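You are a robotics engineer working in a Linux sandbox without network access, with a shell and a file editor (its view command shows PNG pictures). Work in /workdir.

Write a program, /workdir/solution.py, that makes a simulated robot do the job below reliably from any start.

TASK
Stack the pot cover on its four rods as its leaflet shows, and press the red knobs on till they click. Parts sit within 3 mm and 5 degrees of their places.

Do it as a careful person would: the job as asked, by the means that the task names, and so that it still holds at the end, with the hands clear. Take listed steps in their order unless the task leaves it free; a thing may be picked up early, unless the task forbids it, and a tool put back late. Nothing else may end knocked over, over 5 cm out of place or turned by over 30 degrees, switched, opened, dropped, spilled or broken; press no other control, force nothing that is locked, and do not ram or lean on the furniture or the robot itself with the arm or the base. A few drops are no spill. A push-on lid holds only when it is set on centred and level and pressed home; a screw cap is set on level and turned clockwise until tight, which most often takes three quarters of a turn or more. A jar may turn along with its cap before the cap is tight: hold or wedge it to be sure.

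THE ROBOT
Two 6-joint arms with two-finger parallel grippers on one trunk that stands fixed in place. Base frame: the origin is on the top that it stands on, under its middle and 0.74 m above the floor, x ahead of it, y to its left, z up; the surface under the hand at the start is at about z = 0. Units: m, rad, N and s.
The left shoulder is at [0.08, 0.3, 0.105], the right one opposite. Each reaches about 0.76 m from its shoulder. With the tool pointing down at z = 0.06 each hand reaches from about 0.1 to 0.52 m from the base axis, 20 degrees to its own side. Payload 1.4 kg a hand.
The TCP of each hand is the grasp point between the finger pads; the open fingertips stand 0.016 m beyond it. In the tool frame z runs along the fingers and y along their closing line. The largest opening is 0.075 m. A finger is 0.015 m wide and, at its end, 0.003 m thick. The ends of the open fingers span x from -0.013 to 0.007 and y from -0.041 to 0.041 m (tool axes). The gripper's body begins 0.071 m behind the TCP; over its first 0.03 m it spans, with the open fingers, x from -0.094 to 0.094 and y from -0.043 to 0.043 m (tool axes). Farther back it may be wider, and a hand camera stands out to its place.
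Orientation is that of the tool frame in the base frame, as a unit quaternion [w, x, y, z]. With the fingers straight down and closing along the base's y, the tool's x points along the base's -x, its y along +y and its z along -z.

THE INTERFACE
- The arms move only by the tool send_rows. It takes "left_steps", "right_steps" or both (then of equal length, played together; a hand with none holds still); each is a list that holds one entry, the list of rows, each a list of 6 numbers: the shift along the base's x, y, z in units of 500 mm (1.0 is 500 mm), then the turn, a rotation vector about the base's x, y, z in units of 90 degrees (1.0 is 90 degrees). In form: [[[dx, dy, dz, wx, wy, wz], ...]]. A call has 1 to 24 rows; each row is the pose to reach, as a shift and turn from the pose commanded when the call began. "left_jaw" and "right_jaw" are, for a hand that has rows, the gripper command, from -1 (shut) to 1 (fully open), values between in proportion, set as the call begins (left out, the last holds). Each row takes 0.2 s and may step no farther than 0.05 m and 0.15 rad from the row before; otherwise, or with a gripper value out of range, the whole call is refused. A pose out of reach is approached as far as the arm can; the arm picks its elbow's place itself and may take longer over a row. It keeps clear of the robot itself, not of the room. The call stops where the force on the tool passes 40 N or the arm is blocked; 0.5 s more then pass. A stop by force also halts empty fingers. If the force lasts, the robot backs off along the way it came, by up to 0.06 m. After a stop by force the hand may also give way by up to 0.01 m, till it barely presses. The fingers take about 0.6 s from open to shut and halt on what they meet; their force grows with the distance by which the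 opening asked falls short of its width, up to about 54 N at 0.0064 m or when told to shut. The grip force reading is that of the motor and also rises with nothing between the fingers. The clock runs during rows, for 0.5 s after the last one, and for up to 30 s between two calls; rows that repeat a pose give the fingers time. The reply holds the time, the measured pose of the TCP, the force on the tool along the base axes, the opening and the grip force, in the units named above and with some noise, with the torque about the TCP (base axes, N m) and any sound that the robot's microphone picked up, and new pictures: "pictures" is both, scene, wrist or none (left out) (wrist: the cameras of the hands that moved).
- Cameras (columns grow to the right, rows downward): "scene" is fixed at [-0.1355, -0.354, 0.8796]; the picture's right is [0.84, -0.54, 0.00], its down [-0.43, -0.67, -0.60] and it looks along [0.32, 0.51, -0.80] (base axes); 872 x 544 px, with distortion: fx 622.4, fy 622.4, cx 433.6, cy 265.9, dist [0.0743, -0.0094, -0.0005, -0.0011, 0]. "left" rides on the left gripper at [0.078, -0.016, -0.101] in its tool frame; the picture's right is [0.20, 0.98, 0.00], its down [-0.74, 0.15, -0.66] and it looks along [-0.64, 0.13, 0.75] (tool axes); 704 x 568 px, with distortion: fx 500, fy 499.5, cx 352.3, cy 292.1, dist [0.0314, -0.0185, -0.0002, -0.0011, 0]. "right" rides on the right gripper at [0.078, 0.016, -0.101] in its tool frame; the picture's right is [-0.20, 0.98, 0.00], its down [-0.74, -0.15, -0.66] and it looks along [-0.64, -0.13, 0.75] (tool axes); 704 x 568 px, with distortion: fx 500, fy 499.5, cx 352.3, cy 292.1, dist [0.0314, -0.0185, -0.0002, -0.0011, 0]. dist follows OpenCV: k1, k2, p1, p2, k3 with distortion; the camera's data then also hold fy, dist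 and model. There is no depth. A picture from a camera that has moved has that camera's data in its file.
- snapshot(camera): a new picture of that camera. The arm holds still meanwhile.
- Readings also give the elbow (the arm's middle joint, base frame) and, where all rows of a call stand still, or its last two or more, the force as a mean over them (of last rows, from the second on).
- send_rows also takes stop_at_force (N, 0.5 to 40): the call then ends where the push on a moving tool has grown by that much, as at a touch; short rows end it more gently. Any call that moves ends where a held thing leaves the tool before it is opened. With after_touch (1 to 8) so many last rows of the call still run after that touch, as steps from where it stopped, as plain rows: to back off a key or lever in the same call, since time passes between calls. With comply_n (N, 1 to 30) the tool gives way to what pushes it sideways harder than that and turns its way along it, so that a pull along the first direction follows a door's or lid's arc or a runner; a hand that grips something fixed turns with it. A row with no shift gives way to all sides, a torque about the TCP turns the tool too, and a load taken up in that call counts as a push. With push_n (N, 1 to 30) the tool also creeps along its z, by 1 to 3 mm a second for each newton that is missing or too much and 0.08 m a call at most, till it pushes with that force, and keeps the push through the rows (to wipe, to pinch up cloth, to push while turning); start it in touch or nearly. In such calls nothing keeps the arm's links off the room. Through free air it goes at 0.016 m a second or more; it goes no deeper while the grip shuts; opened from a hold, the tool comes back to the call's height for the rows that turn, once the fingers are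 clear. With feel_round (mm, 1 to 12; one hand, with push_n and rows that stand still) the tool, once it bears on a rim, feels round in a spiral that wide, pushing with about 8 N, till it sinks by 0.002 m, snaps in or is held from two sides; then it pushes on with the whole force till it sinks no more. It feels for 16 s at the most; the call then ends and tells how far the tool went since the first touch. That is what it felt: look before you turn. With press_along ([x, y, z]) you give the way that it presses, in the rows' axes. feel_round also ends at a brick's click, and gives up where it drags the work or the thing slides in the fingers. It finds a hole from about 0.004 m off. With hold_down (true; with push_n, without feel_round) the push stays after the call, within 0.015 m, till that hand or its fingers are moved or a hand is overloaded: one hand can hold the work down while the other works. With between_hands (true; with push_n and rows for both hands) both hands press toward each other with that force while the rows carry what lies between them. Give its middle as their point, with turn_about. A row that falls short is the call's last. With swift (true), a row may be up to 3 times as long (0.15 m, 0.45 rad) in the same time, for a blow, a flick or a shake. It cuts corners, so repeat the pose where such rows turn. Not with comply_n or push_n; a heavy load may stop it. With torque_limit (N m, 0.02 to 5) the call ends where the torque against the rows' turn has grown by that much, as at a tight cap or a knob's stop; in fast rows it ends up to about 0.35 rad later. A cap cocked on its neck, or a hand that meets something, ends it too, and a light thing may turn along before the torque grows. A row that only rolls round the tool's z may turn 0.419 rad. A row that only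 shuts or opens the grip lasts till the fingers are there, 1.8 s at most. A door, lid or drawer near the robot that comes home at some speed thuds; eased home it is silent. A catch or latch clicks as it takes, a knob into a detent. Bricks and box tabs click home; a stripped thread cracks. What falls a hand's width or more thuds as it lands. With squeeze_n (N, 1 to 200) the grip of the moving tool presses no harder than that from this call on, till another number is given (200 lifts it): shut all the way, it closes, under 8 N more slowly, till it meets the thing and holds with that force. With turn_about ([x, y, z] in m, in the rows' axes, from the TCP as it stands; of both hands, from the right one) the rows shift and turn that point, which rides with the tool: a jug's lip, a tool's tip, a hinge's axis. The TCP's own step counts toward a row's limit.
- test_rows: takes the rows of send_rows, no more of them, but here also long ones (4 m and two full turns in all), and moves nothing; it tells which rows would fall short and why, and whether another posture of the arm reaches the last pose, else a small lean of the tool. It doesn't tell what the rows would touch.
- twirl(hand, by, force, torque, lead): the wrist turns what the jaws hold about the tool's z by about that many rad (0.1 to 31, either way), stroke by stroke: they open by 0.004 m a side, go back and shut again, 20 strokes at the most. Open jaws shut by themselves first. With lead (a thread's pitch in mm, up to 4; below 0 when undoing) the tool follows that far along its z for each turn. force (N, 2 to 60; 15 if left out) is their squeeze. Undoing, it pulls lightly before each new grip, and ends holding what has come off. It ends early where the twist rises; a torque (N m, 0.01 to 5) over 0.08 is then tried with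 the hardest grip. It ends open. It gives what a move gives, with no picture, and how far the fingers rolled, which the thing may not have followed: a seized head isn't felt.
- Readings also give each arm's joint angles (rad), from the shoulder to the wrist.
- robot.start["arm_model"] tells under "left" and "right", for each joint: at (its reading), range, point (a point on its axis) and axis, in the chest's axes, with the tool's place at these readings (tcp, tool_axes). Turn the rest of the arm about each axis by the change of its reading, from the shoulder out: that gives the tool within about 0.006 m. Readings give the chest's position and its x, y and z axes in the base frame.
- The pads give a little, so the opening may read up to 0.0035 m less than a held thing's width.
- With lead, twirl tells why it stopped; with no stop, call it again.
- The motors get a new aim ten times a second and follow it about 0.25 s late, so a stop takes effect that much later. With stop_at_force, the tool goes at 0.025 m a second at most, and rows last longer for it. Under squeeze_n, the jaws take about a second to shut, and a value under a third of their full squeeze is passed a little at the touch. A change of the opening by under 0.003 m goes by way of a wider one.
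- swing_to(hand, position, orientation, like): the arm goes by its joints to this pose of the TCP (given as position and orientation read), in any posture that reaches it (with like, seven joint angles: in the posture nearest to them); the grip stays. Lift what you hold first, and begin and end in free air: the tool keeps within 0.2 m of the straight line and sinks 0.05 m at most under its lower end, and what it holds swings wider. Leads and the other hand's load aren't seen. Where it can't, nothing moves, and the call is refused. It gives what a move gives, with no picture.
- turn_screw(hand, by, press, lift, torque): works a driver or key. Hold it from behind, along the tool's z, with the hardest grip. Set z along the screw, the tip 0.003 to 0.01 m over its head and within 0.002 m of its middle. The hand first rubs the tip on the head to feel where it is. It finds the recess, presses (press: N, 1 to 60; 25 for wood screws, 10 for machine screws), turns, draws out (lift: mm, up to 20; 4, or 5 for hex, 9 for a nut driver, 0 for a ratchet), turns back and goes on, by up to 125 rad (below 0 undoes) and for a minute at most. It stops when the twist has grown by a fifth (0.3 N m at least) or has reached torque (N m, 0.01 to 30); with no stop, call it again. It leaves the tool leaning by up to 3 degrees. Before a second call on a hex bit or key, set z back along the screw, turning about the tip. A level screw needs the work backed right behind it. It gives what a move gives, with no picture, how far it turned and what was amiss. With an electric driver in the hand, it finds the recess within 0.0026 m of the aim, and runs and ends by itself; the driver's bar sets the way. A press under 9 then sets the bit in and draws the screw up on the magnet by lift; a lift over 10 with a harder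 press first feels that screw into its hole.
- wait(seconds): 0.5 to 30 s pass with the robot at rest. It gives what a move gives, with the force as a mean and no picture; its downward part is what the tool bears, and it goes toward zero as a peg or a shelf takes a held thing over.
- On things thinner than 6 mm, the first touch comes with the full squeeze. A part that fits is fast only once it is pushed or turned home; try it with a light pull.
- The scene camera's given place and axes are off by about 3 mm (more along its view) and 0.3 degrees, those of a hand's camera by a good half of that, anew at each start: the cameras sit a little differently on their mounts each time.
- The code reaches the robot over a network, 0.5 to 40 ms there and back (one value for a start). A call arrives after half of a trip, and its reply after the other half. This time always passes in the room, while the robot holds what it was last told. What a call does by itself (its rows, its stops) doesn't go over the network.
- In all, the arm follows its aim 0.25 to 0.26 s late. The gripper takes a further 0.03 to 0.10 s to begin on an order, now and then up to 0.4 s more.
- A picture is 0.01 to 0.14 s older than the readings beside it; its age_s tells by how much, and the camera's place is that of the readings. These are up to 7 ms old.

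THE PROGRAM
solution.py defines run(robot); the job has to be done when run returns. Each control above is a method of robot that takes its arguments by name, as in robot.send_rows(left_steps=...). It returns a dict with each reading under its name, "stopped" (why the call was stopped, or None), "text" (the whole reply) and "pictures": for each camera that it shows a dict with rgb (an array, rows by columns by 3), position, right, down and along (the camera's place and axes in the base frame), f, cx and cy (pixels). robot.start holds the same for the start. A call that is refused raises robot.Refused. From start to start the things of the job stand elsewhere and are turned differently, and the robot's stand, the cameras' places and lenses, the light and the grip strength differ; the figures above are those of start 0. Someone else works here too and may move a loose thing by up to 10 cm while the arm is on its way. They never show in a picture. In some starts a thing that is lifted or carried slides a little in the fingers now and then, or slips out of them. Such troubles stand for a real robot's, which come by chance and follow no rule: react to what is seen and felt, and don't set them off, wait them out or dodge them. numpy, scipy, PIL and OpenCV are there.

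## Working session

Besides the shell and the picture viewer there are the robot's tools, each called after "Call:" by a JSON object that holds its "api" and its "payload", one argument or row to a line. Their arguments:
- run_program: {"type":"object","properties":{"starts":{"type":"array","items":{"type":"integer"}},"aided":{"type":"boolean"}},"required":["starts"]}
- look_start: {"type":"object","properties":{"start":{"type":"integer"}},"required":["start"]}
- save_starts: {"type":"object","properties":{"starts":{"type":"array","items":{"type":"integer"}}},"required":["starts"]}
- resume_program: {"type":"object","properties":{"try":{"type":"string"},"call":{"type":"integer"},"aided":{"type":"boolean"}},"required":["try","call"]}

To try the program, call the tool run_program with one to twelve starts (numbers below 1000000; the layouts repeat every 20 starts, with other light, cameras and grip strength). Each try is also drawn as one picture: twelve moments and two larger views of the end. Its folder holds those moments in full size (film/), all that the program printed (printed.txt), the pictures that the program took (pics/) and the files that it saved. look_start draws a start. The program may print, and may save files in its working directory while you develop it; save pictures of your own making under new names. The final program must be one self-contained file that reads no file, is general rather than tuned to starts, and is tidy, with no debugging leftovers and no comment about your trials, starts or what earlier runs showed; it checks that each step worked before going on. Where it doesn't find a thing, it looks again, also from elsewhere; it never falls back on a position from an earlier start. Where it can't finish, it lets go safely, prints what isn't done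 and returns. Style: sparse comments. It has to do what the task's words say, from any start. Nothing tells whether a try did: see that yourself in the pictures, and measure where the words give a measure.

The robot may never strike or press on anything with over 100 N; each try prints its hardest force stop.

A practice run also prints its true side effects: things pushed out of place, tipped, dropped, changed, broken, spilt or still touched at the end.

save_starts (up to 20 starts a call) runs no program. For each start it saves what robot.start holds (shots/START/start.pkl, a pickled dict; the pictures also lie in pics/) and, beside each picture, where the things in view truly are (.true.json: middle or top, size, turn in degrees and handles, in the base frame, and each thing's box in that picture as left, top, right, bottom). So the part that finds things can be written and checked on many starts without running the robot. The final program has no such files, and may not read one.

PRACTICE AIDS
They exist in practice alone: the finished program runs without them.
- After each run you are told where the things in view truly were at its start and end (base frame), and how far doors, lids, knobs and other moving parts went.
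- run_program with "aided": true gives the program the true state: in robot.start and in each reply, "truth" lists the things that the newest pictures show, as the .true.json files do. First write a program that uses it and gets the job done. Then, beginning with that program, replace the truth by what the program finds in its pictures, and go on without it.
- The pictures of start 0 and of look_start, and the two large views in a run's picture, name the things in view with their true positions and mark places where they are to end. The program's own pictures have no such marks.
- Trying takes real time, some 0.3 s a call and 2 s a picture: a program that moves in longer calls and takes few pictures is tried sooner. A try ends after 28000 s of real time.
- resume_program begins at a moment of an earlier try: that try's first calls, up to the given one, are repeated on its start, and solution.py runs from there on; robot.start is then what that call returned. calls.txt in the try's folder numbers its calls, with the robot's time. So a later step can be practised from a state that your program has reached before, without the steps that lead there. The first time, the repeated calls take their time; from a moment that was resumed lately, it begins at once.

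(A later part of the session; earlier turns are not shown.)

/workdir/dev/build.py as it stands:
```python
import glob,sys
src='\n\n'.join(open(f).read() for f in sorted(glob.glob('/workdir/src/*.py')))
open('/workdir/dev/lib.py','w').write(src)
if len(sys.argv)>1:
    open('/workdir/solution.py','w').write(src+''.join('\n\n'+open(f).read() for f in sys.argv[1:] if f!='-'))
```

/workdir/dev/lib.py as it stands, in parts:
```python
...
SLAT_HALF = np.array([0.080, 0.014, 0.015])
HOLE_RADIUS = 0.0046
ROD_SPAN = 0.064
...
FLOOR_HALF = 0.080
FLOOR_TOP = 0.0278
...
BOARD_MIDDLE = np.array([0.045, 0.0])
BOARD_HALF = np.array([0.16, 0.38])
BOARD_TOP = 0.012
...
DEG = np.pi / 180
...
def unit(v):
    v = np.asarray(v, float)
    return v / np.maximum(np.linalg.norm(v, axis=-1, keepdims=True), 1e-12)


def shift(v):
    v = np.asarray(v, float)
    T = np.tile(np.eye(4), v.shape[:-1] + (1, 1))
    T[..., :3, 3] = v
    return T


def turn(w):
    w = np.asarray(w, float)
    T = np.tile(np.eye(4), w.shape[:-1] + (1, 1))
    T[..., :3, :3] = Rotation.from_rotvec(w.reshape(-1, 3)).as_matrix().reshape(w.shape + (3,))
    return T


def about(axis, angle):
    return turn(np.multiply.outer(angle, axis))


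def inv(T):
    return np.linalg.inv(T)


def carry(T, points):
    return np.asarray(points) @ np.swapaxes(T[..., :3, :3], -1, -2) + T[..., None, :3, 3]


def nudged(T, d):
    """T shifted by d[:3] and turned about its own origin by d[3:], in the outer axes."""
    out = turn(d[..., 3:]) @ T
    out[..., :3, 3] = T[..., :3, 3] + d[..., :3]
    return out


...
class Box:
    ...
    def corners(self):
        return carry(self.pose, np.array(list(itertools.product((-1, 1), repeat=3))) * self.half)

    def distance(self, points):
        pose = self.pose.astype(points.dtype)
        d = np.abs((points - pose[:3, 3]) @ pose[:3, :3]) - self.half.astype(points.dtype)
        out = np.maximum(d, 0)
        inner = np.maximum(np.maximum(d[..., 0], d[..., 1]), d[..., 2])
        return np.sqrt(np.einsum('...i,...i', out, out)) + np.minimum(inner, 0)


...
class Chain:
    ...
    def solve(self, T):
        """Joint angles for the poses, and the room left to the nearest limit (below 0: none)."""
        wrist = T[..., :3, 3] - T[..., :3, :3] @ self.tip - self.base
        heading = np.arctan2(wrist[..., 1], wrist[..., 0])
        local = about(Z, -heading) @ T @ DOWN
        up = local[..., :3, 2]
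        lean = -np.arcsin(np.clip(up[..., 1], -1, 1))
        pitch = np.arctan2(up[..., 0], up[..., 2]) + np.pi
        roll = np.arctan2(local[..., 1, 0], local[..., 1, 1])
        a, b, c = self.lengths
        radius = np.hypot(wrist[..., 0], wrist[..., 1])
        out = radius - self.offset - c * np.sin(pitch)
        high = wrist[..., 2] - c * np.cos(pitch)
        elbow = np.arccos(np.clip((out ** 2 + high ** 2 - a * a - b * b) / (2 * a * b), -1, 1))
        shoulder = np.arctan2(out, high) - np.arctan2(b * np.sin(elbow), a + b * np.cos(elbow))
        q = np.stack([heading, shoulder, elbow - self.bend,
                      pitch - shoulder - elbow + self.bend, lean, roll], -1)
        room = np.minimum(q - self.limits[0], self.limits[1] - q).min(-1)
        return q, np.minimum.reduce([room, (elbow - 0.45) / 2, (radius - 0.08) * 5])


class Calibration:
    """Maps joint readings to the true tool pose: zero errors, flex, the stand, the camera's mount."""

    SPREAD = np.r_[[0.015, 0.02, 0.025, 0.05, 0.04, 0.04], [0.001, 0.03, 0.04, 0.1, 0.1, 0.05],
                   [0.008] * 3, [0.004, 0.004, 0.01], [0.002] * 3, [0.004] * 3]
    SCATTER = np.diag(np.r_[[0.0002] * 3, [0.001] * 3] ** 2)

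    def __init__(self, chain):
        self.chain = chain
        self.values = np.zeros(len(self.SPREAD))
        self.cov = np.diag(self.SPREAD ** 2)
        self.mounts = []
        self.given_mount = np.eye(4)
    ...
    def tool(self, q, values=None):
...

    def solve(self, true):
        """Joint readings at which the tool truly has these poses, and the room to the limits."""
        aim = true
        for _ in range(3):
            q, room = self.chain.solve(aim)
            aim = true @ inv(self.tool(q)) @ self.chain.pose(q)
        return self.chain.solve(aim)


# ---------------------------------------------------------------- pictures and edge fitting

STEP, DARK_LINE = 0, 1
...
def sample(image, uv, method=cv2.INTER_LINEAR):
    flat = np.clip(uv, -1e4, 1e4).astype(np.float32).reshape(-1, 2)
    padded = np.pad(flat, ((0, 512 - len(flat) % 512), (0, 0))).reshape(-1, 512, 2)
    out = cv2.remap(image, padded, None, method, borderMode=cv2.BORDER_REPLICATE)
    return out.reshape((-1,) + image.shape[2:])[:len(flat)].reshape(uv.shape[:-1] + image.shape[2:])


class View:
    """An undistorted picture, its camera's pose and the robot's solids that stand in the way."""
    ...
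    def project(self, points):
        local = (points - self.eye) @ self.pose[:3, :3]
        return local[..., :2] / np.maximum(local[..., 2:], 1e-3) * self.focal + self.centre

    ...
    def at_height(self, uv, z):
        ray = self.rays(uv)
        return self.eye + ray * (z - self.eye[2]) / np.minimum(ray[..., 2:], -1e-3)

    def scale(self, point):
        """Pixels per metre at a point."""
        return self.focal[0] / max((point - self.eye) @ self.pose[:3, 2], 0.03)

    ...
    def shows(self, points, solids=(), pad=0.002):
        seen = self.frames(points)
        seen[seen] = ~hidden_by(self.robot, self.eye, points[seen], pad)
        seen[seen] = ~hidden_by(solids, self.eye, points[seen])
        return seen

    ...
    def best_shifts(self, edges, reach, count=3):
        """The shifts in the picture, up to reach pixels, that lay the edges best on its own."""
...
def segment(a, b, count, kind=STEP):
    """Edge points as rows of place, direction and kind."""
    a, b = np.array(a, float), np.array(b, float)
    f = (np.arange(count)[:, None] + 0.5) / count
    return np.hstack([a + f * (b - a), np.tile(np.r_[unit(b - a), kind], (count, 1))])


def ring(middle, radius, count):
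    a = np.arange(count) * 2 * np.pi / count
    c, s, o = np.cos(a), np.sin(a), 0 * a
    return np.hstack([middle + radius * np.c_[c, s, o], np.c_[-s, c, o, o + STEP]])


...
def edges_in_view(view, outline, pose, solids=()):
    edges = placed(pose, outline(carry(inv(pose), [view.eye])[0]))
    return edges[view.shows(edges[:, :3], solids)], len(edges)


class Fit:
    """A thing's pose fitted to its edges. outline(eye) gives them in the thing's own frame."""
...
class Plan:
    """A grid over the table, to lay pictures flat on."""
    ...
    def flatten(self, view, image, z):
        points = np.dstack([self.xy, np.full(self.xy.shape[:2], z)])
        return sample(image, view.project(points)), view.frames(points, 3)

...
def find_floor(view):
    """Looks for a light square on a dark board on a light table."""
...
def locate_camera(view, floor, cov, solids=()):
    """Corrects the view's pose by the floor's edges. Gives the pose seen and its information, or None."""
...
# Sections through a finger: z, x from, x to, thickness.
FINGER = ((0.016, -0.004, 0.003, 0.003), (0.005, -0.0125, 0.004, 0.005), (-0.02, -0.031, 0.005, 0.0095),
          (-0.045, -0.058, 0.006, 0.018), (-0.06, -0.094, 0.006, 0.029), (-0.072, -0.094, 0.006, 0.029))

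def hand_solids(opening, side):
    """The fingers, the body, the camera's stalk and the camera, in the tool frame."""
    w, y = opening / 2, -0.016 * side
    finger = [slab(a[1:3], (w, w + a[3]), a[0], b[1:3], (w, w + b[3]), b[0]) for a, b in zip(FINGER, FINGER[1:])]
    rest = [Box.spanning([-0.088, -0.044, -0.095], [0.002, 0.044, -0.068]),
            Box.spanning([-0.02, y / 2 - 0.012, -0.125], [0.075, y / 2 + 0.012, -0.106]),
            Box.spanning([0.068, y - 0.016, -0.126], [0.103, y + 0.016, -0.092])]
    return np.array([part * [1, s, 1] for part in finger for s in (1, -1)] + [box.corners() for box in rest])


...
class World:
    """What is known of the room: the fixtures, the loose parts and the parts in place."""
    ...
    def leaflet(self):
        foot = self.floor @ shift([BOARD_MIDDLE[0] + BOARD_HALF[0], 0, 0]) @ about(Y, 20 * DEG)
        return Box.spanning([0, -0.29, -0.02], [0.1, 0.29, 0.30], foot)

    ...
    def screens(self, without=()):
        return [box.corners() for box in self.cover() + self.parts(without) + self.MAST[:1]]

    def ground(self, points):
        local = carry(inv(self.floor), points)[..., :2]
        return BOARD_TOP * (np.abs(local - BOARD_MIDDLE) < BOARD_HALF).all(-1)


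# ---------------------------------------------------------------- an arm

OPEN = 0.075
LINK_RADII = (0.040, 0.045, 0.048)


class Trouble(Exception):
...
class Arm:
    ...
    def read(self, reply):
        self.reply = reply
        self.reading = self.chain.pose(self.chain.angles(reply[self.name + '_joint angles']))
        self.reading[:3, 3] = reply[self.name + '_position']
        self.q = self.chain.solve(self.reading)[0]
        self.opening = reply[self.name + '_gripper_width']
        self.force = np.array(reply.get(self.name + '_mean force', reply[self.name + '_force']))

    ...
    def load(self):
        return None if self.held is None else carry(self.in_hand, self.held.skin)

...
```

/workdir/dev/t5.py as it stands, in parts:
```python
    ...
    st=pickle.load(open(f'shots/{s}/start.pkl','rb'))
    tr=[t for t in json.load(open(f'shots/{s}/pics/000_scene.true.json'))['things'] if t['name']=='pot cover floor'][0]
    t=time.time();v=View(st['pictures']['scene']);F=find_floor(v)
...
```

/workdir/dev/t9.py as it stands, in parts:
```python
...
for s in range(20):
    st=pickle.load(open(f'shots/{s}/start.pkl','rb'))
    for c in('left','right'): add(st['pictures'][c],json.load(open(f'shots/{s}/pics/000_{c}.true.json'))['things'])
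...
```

View /workdir/pics/a.png

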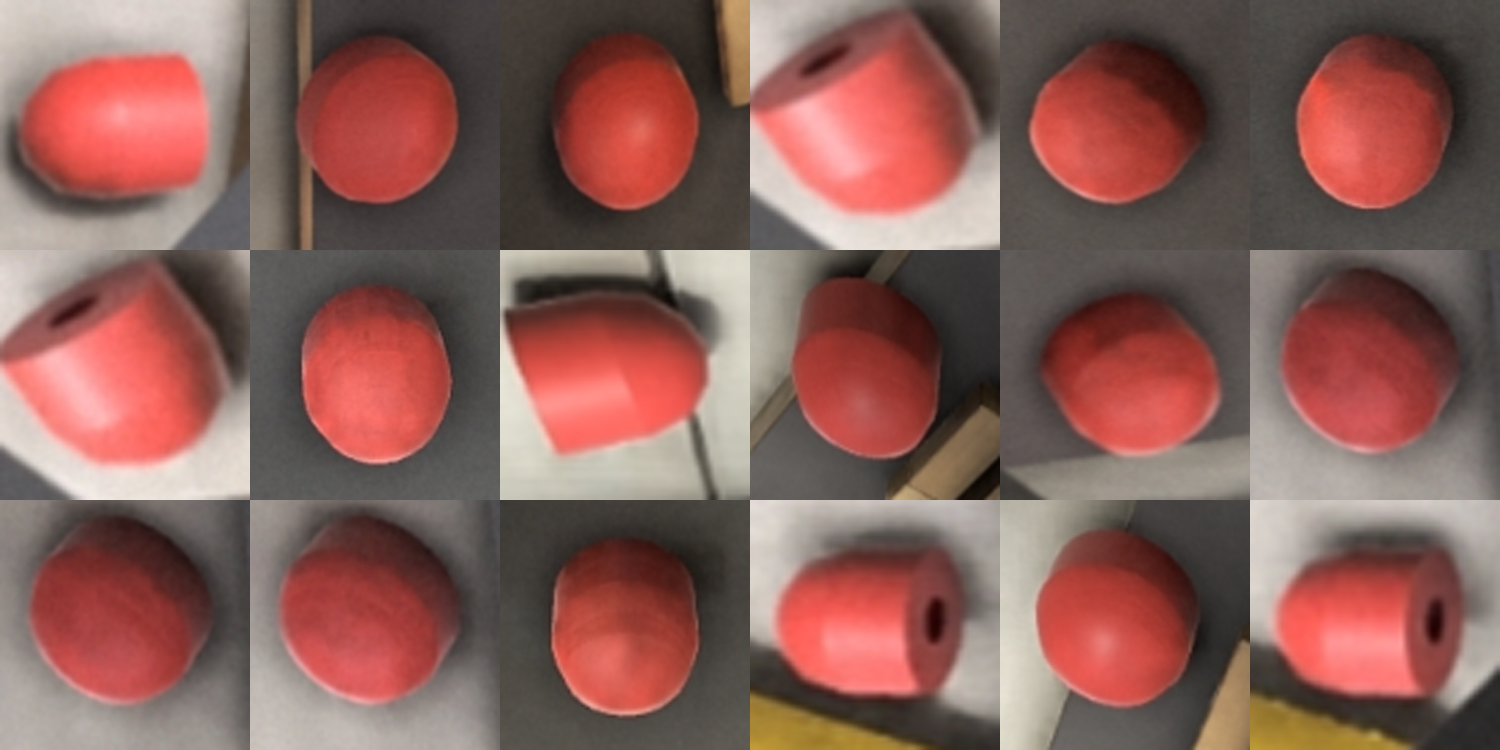

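```bash
cd /workdir; python3 - <<'EOF'
import re
def sub(f,a,b):
    s=open(f).read(); assert a in s,(f,a); open(f,'w').write(s.replace(a,b))
sub('src/50_world.py','''((0.016, -0.004, 0.003, 0.003), (0.005, -0.0125, 0.004, 0.005), (-0.02, -0.031, 0.005, 0.0095),
          (-0.045, -0.058, 0.006, 0.018), (-0.06, -0.094, 0.006, 0.029), (-0.072, -0.094, 0.006, 0.029))''','''((0.016, -0.004, 0.004, 0.003), (0.005, -0.0125, 0.005, 0.005), (-0.02, -0.032, 0.005, 0.0095),
          (-0.044, -0.060, 0.006, 0.018), (-0.057, -0.094, 0.006, 0.026), (-0.071, -0.094, 0.006, 0.026))''')
sub('src/50_world.py','[0.002, 0.044, -0.068]','[0.0, 0.044, -0.065]')
sub('src/50_world.py','shift([BOARD_MIDDLE[0] + BOARD_HALF[0], 0, 0]) @ about(Y, 20 * DEG)','shift([BOARD_MIDDLE[0] + BOARD_HALF[0] + 0.004, 0, 0]) @ about(Y, 25 * DEG)')
sub('src/10_geom.py','''    return turn(np.multiply.outer(angle, axis))''','''    K = np.zeros((4, 4))
    K[:3, :3] = [[0, -axis[2], axis[1]], [axis[2], 0, -axis[0]], [-axis[1], axis[0], 0]]
    angle = np.asarray(angle, float)[..., None, None]
    return np.eye(4) + np.sin(angle) * K + (1 - np.cos(angle)) * (K @ K)''')
sub('src/20_kin.py','[0.015, 0.02, 0.025, 0.05, 0.04, 0.04]','[0.012, 0.015, 0.018, 0.04, 0.045, 0.07]')
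sub('src/20_kin.py','[0.004, 0.004, 0.01]','[0.008, 0.008, 0.01]')
sub('src/20_kin.py','(elbow - 0.45) / 2,','(elbow - 0.45) / 2, 2.5 - elbow,')
sub('src/20_kin.py','''    def solve(self, true):
        """Joint readings at which the tool truly has these poses, and the room to the limits."""
        aim = true
        for _ in range(3):
            q, room = self.chain.solve(aim)
            aim = true @ inv(self.tool(q)) @ self.chain.pose(q)
        return self.chain.solve(aim)''','''    def solve(self, true, passes=2):
        """Joint readings at which the tool truly has these poses, and the room to the limits."""
        wanted, room = self.chain.solve(true)
        q = wanted - self.values[:6]
        for _ in range(passes):
            q = q + np.clip(wanted - self.chain.solve(self.tool(q))[0], -0.2, 0.2)
        return q, np.minimum(room, np.minimum(q - self.chain.limits[0], self.chain.limits[1] - q).min(-1))''')
open('dev/ed.py','w').write('''def sub(f,a,b):
    f='/workdir/src/'+f if '/' not in f else f
    s=open(f).read(); assert s.count(a)==1,(f,s.count(a),a[:80]); open(f,'w').write(s.replace(a,b))
def cut(f,a,b,new):
    f='/workdir/src/'+f if '/' not in f else f
    s=open(f).read(); i=s.index(a); j=s.index(b,i+1) if b else len(s); open(f,'w').write(s[:i]+new+s[j:])
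''')
EOF
cat > src/45_parts.py <<'EOF'
# ---------------------------------------------------------------- slats and knobs

KNOB_RADIUS = 0.013
KNOB_HALF = 0.0135
KNOB_BARREL = 0.015
KNOB_HOLE = 0.004


def knob_surface(rings, count):
    rise = np.linspace(0, 0.48 * np.pi, rings)
    dome = 2 * KNOB_HALF - KNOB_BARREL
    profile = [(KNOB_RADIUS, -KNOB_HALF), *zip(KNOB_RADIUS * np.cos(rise), KNOB_HALF - dome * (1 - np.sin(rise)))]
    return np.vstack([ring([0, 0, z], r, count)[:, :3] for r, z in profile])


KNOB_SURFACE = knob_surface(12, 48)


def knob_outline(eye):
    along = unit(-eye)
    across = unit(np.cross(along, [0.36, 0.48, 0.8]))
    flat = (KNOB_SURFACE - eye) @ np.c_[across, np.cross(along, across), along]
    flat = flat[:, :2] / flat[:, 2:]
    hull = cv2.convexHull((1000 * flat).astype(np.float32), returnPoints=False)[:, 0]
    hull = np.r_[hull, hull[0]]
    length = np.r_[0, np.cumsum(np.linalg.norm(np.diff(flat[hull], axis=0), axis=1))]
    length /= length[-1]
    before, here, after = (np.array([np.interp((np.arange(56) / 56 + d) % 1, length, column)
                                     for column in KNOB_SURFACE[hull].T]).T for d in (-0.01, 0, 0.01))
    edges = [np.c_[here, unit(after - before), np.full(len(here), STEP)]]
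    if unit(eye + KNOB_HALF * Z)[2] < -0.15:
        edges.append(ring(-KNOB_HALF * Z, KNOB_HOLE, 12))
    return np.vstack(edges)


def slat_edges():
    found = []
    for axis, a, b in itertools.product(range(3), (-1, 1), (-1, 1)):
        ends = [np.roll([end, a, b], axis) * SLAT_HALF for end in (-1, 1)]
        found.append((np.roll([0, a, b], axis), segment(*ends, 9 if axis else 22)))
    return found


SLAT_EDGES = slat_edges()


def bar_outline(eye):
    facing = np.sign(eye) * (np.abs(eye) > SLAT_HALF)
    return np.vstack([points for faces, points in SLAT_EDGES if (faces * facing > 0).any()])


def slat_outline(eye):
    top = np.sign(eye[2]) * SLAT_HALF[2]
    holes = [np.array([x, 0, top]) for x in (-ROD_SPAN, ROD_SPAN)]
    return np.vstack([bar_outline(eye)] + [ring(hole, HOLE_RADIUS, 14) for hole in holes
                                           if unit(eye - hole)[2] * np.sign(top) > 0.15])


def likeness(rgb, kind):
    """From 0 to 1, how well colours match a kind of part."""
    r, g, b = rgb[..., 0], rgb[..., 1], rgb[..., 2]
    if kind == 'red':
        margin = np.minimum((r - g) / (r + 12) - 0.36, (r + b - 2 * g) / (r + 12) - 0.2)
    elif kind == 'yellow':
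        margin = np.minimum((2 * g - b - r) / (r + 12) - 0.13, (r - g) / (r + 12) + 0.08)
    elif kind == 'blue':
        margin = (b - r) / (b + 12) - 0.3
    else:
        most = np.maximum(np.maximum(r, g), b)
        margin = np.minimum(0.34 - (most - np.minimum(np.minimum(r, g), b)) / (most + 12), (most - 80) / 200)
    return np.clip(0.5 + margin / 0.14, 0, 1)


class Part:
    def __init__(self, kind, pose, match=0.0, sharpness=0.0):
        self.kind, self.pose = kind, pose
        self.match, self.sharpness = match, sharpness
        self.is_knob = kind == 'red'
        self.name = 'knob' if self.is_knob else kind + ' slat'
        self.half = np.array([KNOB_RADIUS, KNOB_RADIUS, KNOB_HALF]) if self.is_knob else SLAT_HALF
        self.outline = knob_outline if self.is_knob else slat_outline
        self.views = []

    @property
    def skin(self):
        return knob_surface(4, 12) if self.is_knob else skin([Box(np.eye(4), self.half).corners()], 0.011)

    def box(self):
        return Box(self.pose, self.half)

    def tilt(self):
        return np.arccos(np.clip(self.pose[2, 2] if self.is_knob else abs(self.pose[2, 2]), -1, 1))

    def colour_share(self, view, solids=()):
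        """How much of it the view shows, and how much of that has its colour."""
        grid = np.array(list(itertools.product(np.linspace(-1, 1, 3 if self.is_knob else 15), (-1, 0, 1), (-1, 1))))
        points = carry(self.pose, grid * self.half * ([0.45] * 3 if self.is_knob else [0.95, 0.5, 0.5]))
        seen = view.shows(points, solids)
        if not seen.any():
            return 0.0, 0.0
        return seen.mean(), likeness(sample(view.image, view.project(points[seen])), self.kind).mean()


def hole_evidence(views, pose, solids):
    """Above 0 where the faces across the pose's z show holes, below 0 where they show none."""
    total = 0.0
    for view, x in itertools.product(views, (-ROD_SPAN, ROD_SPAN)):
        eye = carry(inv(pose), [view.eye])[0]
        hole = np.array([x, 0, np.sign(eye[2]) * SLAT_HALF[2]])
        points = carry(pose, np.vstack([ring(hole, r, 10)[:, :3] for r in (0.0018, 0.009)]))
        breadth = unit(eye - hole)[2] * np.sign(eye[2]) * 2 * HOLE_RADIUS * view.scale(points[0])
        if breadth > 1.5 and view.shows(points[:10], solids).all():
            light = sample(view.image, view.project(points)).max(1) + 5
            total += min(breadth, 10) * np.clip((0.8 - np.median(light[:10]) / np.median(light[10:])) / 0.2, -1, 1)
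    return total


def rested(world, pose, points):
    points = carry(pose, points)
    return shift((world.ground(points) - points[:, 2]).max() * Z) @ pose


def leanings(world, pose, points):
    """The pose lying level and, where it overhangs the board's edge, leaning from it."""
    poses = [rested(world, pose, points)]
    local = carry(inv(world.floor) @ pose, points)[:, :2] - BOARD_MIDDLE
    outside = np.abs(local) - BOARD_HALF
    if outside.max(1).min() < 0.004 and outside.mean(0).max() > -0.008:
        k = outside.mean(0).argmax()
        edge = np.cross(Z, world.floor[:3, k] * np.sign(local[0, k]))
        reach = outside[:, k].max()
        angle = np.arcsin(min(BOARD_TOP / max(reach, 1e-3), 0.55))
        poses += [rested(world, nudged(pose, np.r_[0, 0, 0, angle * edge]), points),
                  shift(-BOARD_TOP * Z * (poses[0][2, 3] > 0.02)) @ poses[0]]
    return poses


def slat_guesses(view, world, kind, near):
    """Places and headings at which a bar of the kind's colour stands out."""
    plan = Plan(0.004) if near is None else Plan(0.004, near[:2] - 0.24, near[:2] + 0.24)
    if kind == 'white':
        image, z = np.log(view.image.min(2) + 20), 0.035
    else:
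        image, z = likeness(view.image, kind), 0.024
    flat, inside = plan.flatten(view, cv2.GaussianBlur(image, (0, 0), 1.0), z)
    flat = cv2.GaussianBlur(flat, (0, 0), 0.8)
    inside &= world.open_to_parts(plan.xy)
    yaws, scores = np.arange(0, 180, 6) * DEG, []
    for yaw in yaws:
        u, v = about(Z, yaw)[:2, :2].T
        line = plan.along(flat, np.linspace(-0.018, 0.018, 5)[:, None] * u)
        bar = plan.along(line, [-0.007 * v, 0 * v, 0.007 * v])
        sides = [plan.along(line, [s * (0.022 if kind == 'white' else 0.03) * v]) for s in (-1, 1)]
        rise = np.minimum(bar - sides[0], bar - sides[1]) + 0.15 * (2 * bar - sides[0] - sides[1])
        ends = plan.along(flat, [0.075 * u, -0.075 * u]) - plan.along(flat, [0.092 * u, -0.092 * u])
        scores.append(plan.along(np.tanh(2 * rise), [-0.055 * u, 0 * u, 0.055 * u]) + 0.4 * np.tanh(2 * ends))
    best = np.max(scores, 0) * inside
    peaks = np.argwhere((best == ndimage.maximum_filter(best, 13)) & (best > 0.25))
    peaks = sorted(map(tuple, peaks), key=lambda p: -best[p])
    guesses = [shift([*plan.xy[p], z]) @ about(Z, yaws[np.argmax([s[p] for s in scores])]) for p in peaks]
    spine = np.linspace(-0.07, 0.07, 9)[:, None] * X
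    return [g for g in guesses if view.shows(carry(g, spine)).mean() > 0.5][:6 if kind == 'white' else 4]


def fit_slat(view, world, kind, starts, solids):
    """The slat that best explains the edges round the starting poses, or None."""
    cov = np.diag([0.012, 0.012, 0.002, 0.05, 0.05, 0.08]) ** 2
    pixels = view.scale(starts[0][:3, 3]) / 1000
    found = []
    for start, yaw in itertools.product(starts, np.array([-4, 0, 4]) * DEG):
        pose = nudged(start, np.r_[0, 0, 0, 0, 0, yaw])
        edges, _ = edges_in_view(view, bar_outline, pose, solids)
        if len(edges) > 25:
            for score, move in view.best_shifts(edges, 16 * pixels, 3):
                spot = view.at_height(view.project(pose[:3, 3]) + move, pose[2, 3])
                moved = shift(spot - pose[:3, 3]) @ pose
                found.append((score + 0.3 * Part(kind, moved).colour_share(view, solids)[1], moved))
    reaches = np.maximum(np.array([4, 3, 2, 1.5, 1, 1]) * pixels, 2)
    fits = [Fit([view], bar_outline, pose, pose, cov, reaches, solids)
            for _, pose in sorted(found, key=lambda f: -f[0])[:5]]
    if not fits or max(fit.match for fit in fits) < 0.3:
        return None
    pose = max(fits, key=lambda fit: fit.match).pose
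    rolled = pose @ about(X, np.pi / 2)
    evidence = [hole_evidence([view], p, solids) for p in (pose, rolled)]
    pose = (pose, rolled)[int(evidence[1] > evidence[0])]
    fit = Fit([view], slat_outline, pose, pose, cov, reaches[2:], solids)
    part = Part(kind, fit.pose, fit.match, pixels * fit.share ** 2)
    part.info = (fit.match, fit.share, *evidence, part.colour_share(view, solids)[1])
    if fit.match < 0.45 or fit.share < 0.5 or max(evidence) < -2:
        return None
    return part if part.colour_share(view, solids)[1] > (0.4 if kind == 'white' else 0.6) else None


def knob_guesses(view, world):
    """Middles of the red blobs that have a knob's size."""
    red = ndimage.binary_fill_holes(likeness(view.image, 'red') > 0.5)
    depth = cv2.distanceTransform(np.pad(red, 1).astype(np.uint8), cv2.DIST_L2, 5)[1:-1, 1:-1].copy()
    guesses = []
    while depth.max() > 3:
        v, u = np.unravel_index(depth.argmax(), depth.shape)
        radius = depth[v, u]
        cv2.circle(depth, (int(u), int(v)), int(1.3 * radius) + 1, 0, -1)
        spot = view.at_height([u, v], BOARD_TOP + KNOB_HALF)
        if 0.6 < radius / (KNOB_RADIUS * view.scale(spot)) < 1.6 and world.open_to_parts(spot[:2]):
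            guesses.append((u, v))
    return guesses


def fit_knob(views, world, middle, solids):
    """The knob, upright or lying, that best explains the blob round a pixel of the first view."""
    view = views[0]
    starts = []
    for level in (FLOOR_TOP, BOARD_TOP, 0):
        spot = view.at_height(middle, level + KNOB_HALF)
        if (np.abs(world.ground(ring(spot, 0.012, 8)[:, :3]) - level) < 1e-4).any():
            starts += [(shift(spot), 0.002)] + [(shift(spot) @ about(Z, a) @ about(Y, np.pi / 2), 0.3)
                                                for a in np.arange(8) * np.pi / 4]
    if not starts:
        return None
    pixels = view.scale(starts[0][0][:3, 3]) / 1000
    reaches = np.maximum(np.array([4, 3, 2, 1.2, 0.8]) * pixels, 2)
    fits = []
    for pose, swing in starts:
        fit = Fit(views, knob_outline, pose, pose, np.diag([0.006, 0.006, 0.002] + [swing] * 3) ** 2, reaches, solids)
        fits.append((fit.match + 0.05 * (swing < 0.1), fit))
    fit = max(fits, key=lambda f: f[0])[1]
    part = Part('red', fit.pose, fit.match, pixels * fit.share ** 2)
    part.info = (fit.match, fit.share, fits[0][1].match, part.colour_share(view, solids)[1])
    return part if fit.match > 0.4 and fit.share > 0.5 and part.colour_share(view, solids)[1] > 0.6 else None


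def find_parts(view, world, kind, near=None):
    solids = world.screens(world.loose)
    if kind == 'red':
        guesses = [g for g in knob_guesses(view, world)
                   if near is None or np.linalg.norm(view.at_height(g, near[2]) - near) < 0.16]
        found = [fit_knob([view], world, guess, solids) for guess in guesses]
    else:
        points = Part(kind, None).skin
        found = []
        for guess in slat_guesses(view, world, kind, near):
            middle = view.project(guess[:3, 3] - (0.012 if kind == 'white' else 0) * Z)
            starts = [shift(view.at_height(middle, pose[2, 3]) - pose[:3, 3]) @ pose
                      for pose in leanings(world, guess, points)]
            found.append(fit_slat(view, world, kind, starts, solids))
    parts = []
    for part in sorted(filter(None, found), key=lambda p: -p.match):
        if all(other.box().distance(part.pose[:3, 3]) > 0.004 for other in parts + world.stacked):
            parts.append(part)
    return parts
EOF
python3 - <<'EOF'
import sys; sys.path.insert(0,'dev')
from ed import *
cut('50_world.py','    def ground(',None,'''    def ground(self, points):
        local = (points[..., :2] - self.floor[:2, 3]) @ self.floor[:2, :2]
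        return np.maximum(BOARD_TOP * (np.abs(local - BOARD_MIDDLE) < BOARD_HALF).all(-1),
                          FLOOR_TOP * (np.abs(local) < FLOOR_HALF).all(-1))

    def open_to_parts(self, xy):
        """False behind the leaflet's foot, where its drawings would pass for parts."""
        local = (xy - self.floor[:2, 3]) @ self.floor[:2, :2]
        behind = (local[..., 0] > BOARD_MIDDLE[0] + BOARD_HALF[0] + 0.015)
        return ~behind & (xy[..., 0] > -0.05) & (np.abs(xy[..., 1]) < 0.8)
''')
EOF
python3 dev/build.py; cat > dev/t10.py <<'EOF'
from u import *
from lib import *
import time
class R: pass
def draw(im,v,part):
    e,_=edges_in_view(v,part.outline,part.pose)
    for u in v.project(e[:,:3]): cv2.circle(im,tuple(u.round().astype(int)),0,(0,255,0),-1)
def score(parts,truth,off):
    out=[];used=set()
    for p in parts:
        c=[(np.linalg.norm(p.pose[:3,3]-off-t['centre']),i) for i,t in enumerate(truth) if t['name'].endswith(p.name)]
        d,i=min(c) if c else (9,0)
        if d>0.03: out.append(f'FALSE {p.kind} {p.pose[:3,3]} {np.round(p.info,2)}');continue
        used.add(i)
        if d>0.005 or abs(p.tilt()/DEG-truth[i]['tilt'])>8: out.append(f"{p.kind} d={d*1000:.0f} tilt {p.tilt()/DEG:.0f}/{truth[i]['tilt']} {np.round(p.info,2)}")
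    return out,used
if __name__=='__main__':
  ims=[]
  for s in range(20):
    r=R();r.start=st=pickle.load(open(f'shots/{s}/start.pkl','rb'))
    tr=json.load(open(f'shots/{s}/pics/000_scene.true.json'))['things']
    W=World();A=[Arm(r,n,W) for n in('left','right')]
    v=View(st['pictures']['scene'],robot=A[0].solids()+A[1].solids());W.floor=F=find_floor(v)
    locate_camera(v,F,np.diag([.005]*3+[.006]*3)**2)
    off=np.r_[F[:2,3]-[t for t in tr if t['name']=='pot cover floor'][0]['centre'][:2],0]
    t0=time.time()
    parts=sum((find_parts(v,W,k) for k in('yellow','blue','white','red')),[])
    out,used=score(parts,tr,off)
    miss=[t['name'][:5]+'%.1f'%v.shows(carry(shift(t['centre'])@about(Z,t['yaw']*DEG),np.linspace(-.5,.5,9)[:,None]*X*t['size'][0])).mean() for i,t in enumerate(tr) if i not in used and t['name'][-4:] in('slat','knob')]
    print(s,len(parts),round(time.time()-t0,1),'miss',miss,out)
EOF
python3 dev/t10.py
```

```text
0 9 1.4 miss ['white0.1', 'post 0.0'] ['FALSE white [0.0455 0.6493 0.0149] [ 0.46  1.   -5.65  0.    0.98]', 'red d=15 tilt 0/0 [0.85 1.   0.82 1.  ]', 'red d=3 tilt 94/105 [0.78 1.   0.47 1.  ]']
1 8 1.5 miss ['yello0.6', 'blue 0.1'] ['red d=16 tilt 0/0 [0.81 1.   0.8  1.  ]']
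2 7 1.4 miss ['white1.0', 'post 0.0', 'post 0.0'] []
3 8 1.4 miss ['blue 0.9', 'post 0.0'] []
4 7 1.3 miss ['yello0.0', 'white0.7'] []
5 6 1.4 miss ['yello1.0', 'blue 0.0', 'blue 0.7', 'white0.7'] []
6 7 1.4 miss ['blue 0.7', 'blue 0.1'] ['red d=17 tilt 0/0 [0.84 1.   0.75 1.  ]', 'red d=16 tilt 0/0 [0.84 1.   0.82 1.  ]', 'red d=15 tilt 0/0 [0.84 1.   0.83 1.  ]']
7 7 1.3 miss ['yello0.3', 'blue 0.0', 'post 0.0'] []
8 8 1.5 miss ['yello0.3', 'blue 0.2'] ['yellow d=13 tilt 2/0 [ 0.82  1.   11.79 -4.34  1.  ]']
9 5 1.3 miss ['yello0.3', 'blue 0.3', 'blue 1.0', 'white1.0', 'post 0.0'] []
10 8 1.4 miss ['yello0.2', 'white0.2'] ['red d=14 tilt 0/0 [0.85 1.   0.81 1.  ]', 'red d=1 tilt 0/90 [0.75 1.   0.75 1.  ]']
11 7 1.4 miss ['blue 0.6', 'white0.6', 'post 0.8'] ['yellow d=13 tilt 1/0 [0.76 1.   8.95 0.   1.  ]', 'yellow d=11 tilt 86/0 [ 0.64  0.77 -4.4   0.    0.97]']
12 9 1.4 miss ['yello0.0', 'blue 1.0'] ['FALSE white [ 0.0422 -0.6705  0.0151] [ 0.56  1.   -6.09  0.    1.  ]']
13 7 1.3 miss ['blue 0.8', 'blue 0.6', 'white0.3'] []
14 7 1.4 miss ['yello0.0', 'blue 0.2', 'blue 0.1'] ['yellow d=9 tilt 1/26 [ 0.63  1.   12.06 -1.3   1.  ]', 'red d=7 tilt 0/90 [0.76 1.   0.76 1.  ]']
15 5 1.4 miss ['yello0.0', 'blue 0.4', 'blue 0.0', 'white1.0', 'white0.0'] ['yellow d=29 tilt 0/0 [ 0.52  0.57  2.89 -2.09  1.  ]', 'red d=8 tilt 87/0 [0.87 1.   0.8  1.  ]', 'red d=7 tilt 78/0 [0.86 1.   0.74 1.  ]']
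16 9 1.4 miss ['yello0.9', 'blue 0.3'] ['blue d=12 tilt 89/0 [ 0.51  0.94 -3.17  0.    0.88]', 'FALSE white [ 0.0194 -0.1197  0.015 ] [ 0.49  0.8  -4.86  0.    1.  ]', 'FALSE white [0.0108 0.1749 0.0149] [ 0.45  0.57 -3.28  0.    1.  ]']
17 7 1.4 miss ['yello0.6', 'yello0.2', 'blue 0.0', 'white0.2'] ['FALSE white [ 0.0197 -0.6244  0.015 ] [ 0.54  1.   -6.97  0.    1.  ]']
18 8 1.4 miss ['white0.0', 'post 0.2'] []
19 8 1.5 miss ['yello0.0', 'blue 0.2'] ['red d=6 tilt 96/35 [0.76 1.   0.57 1.  ]']
```

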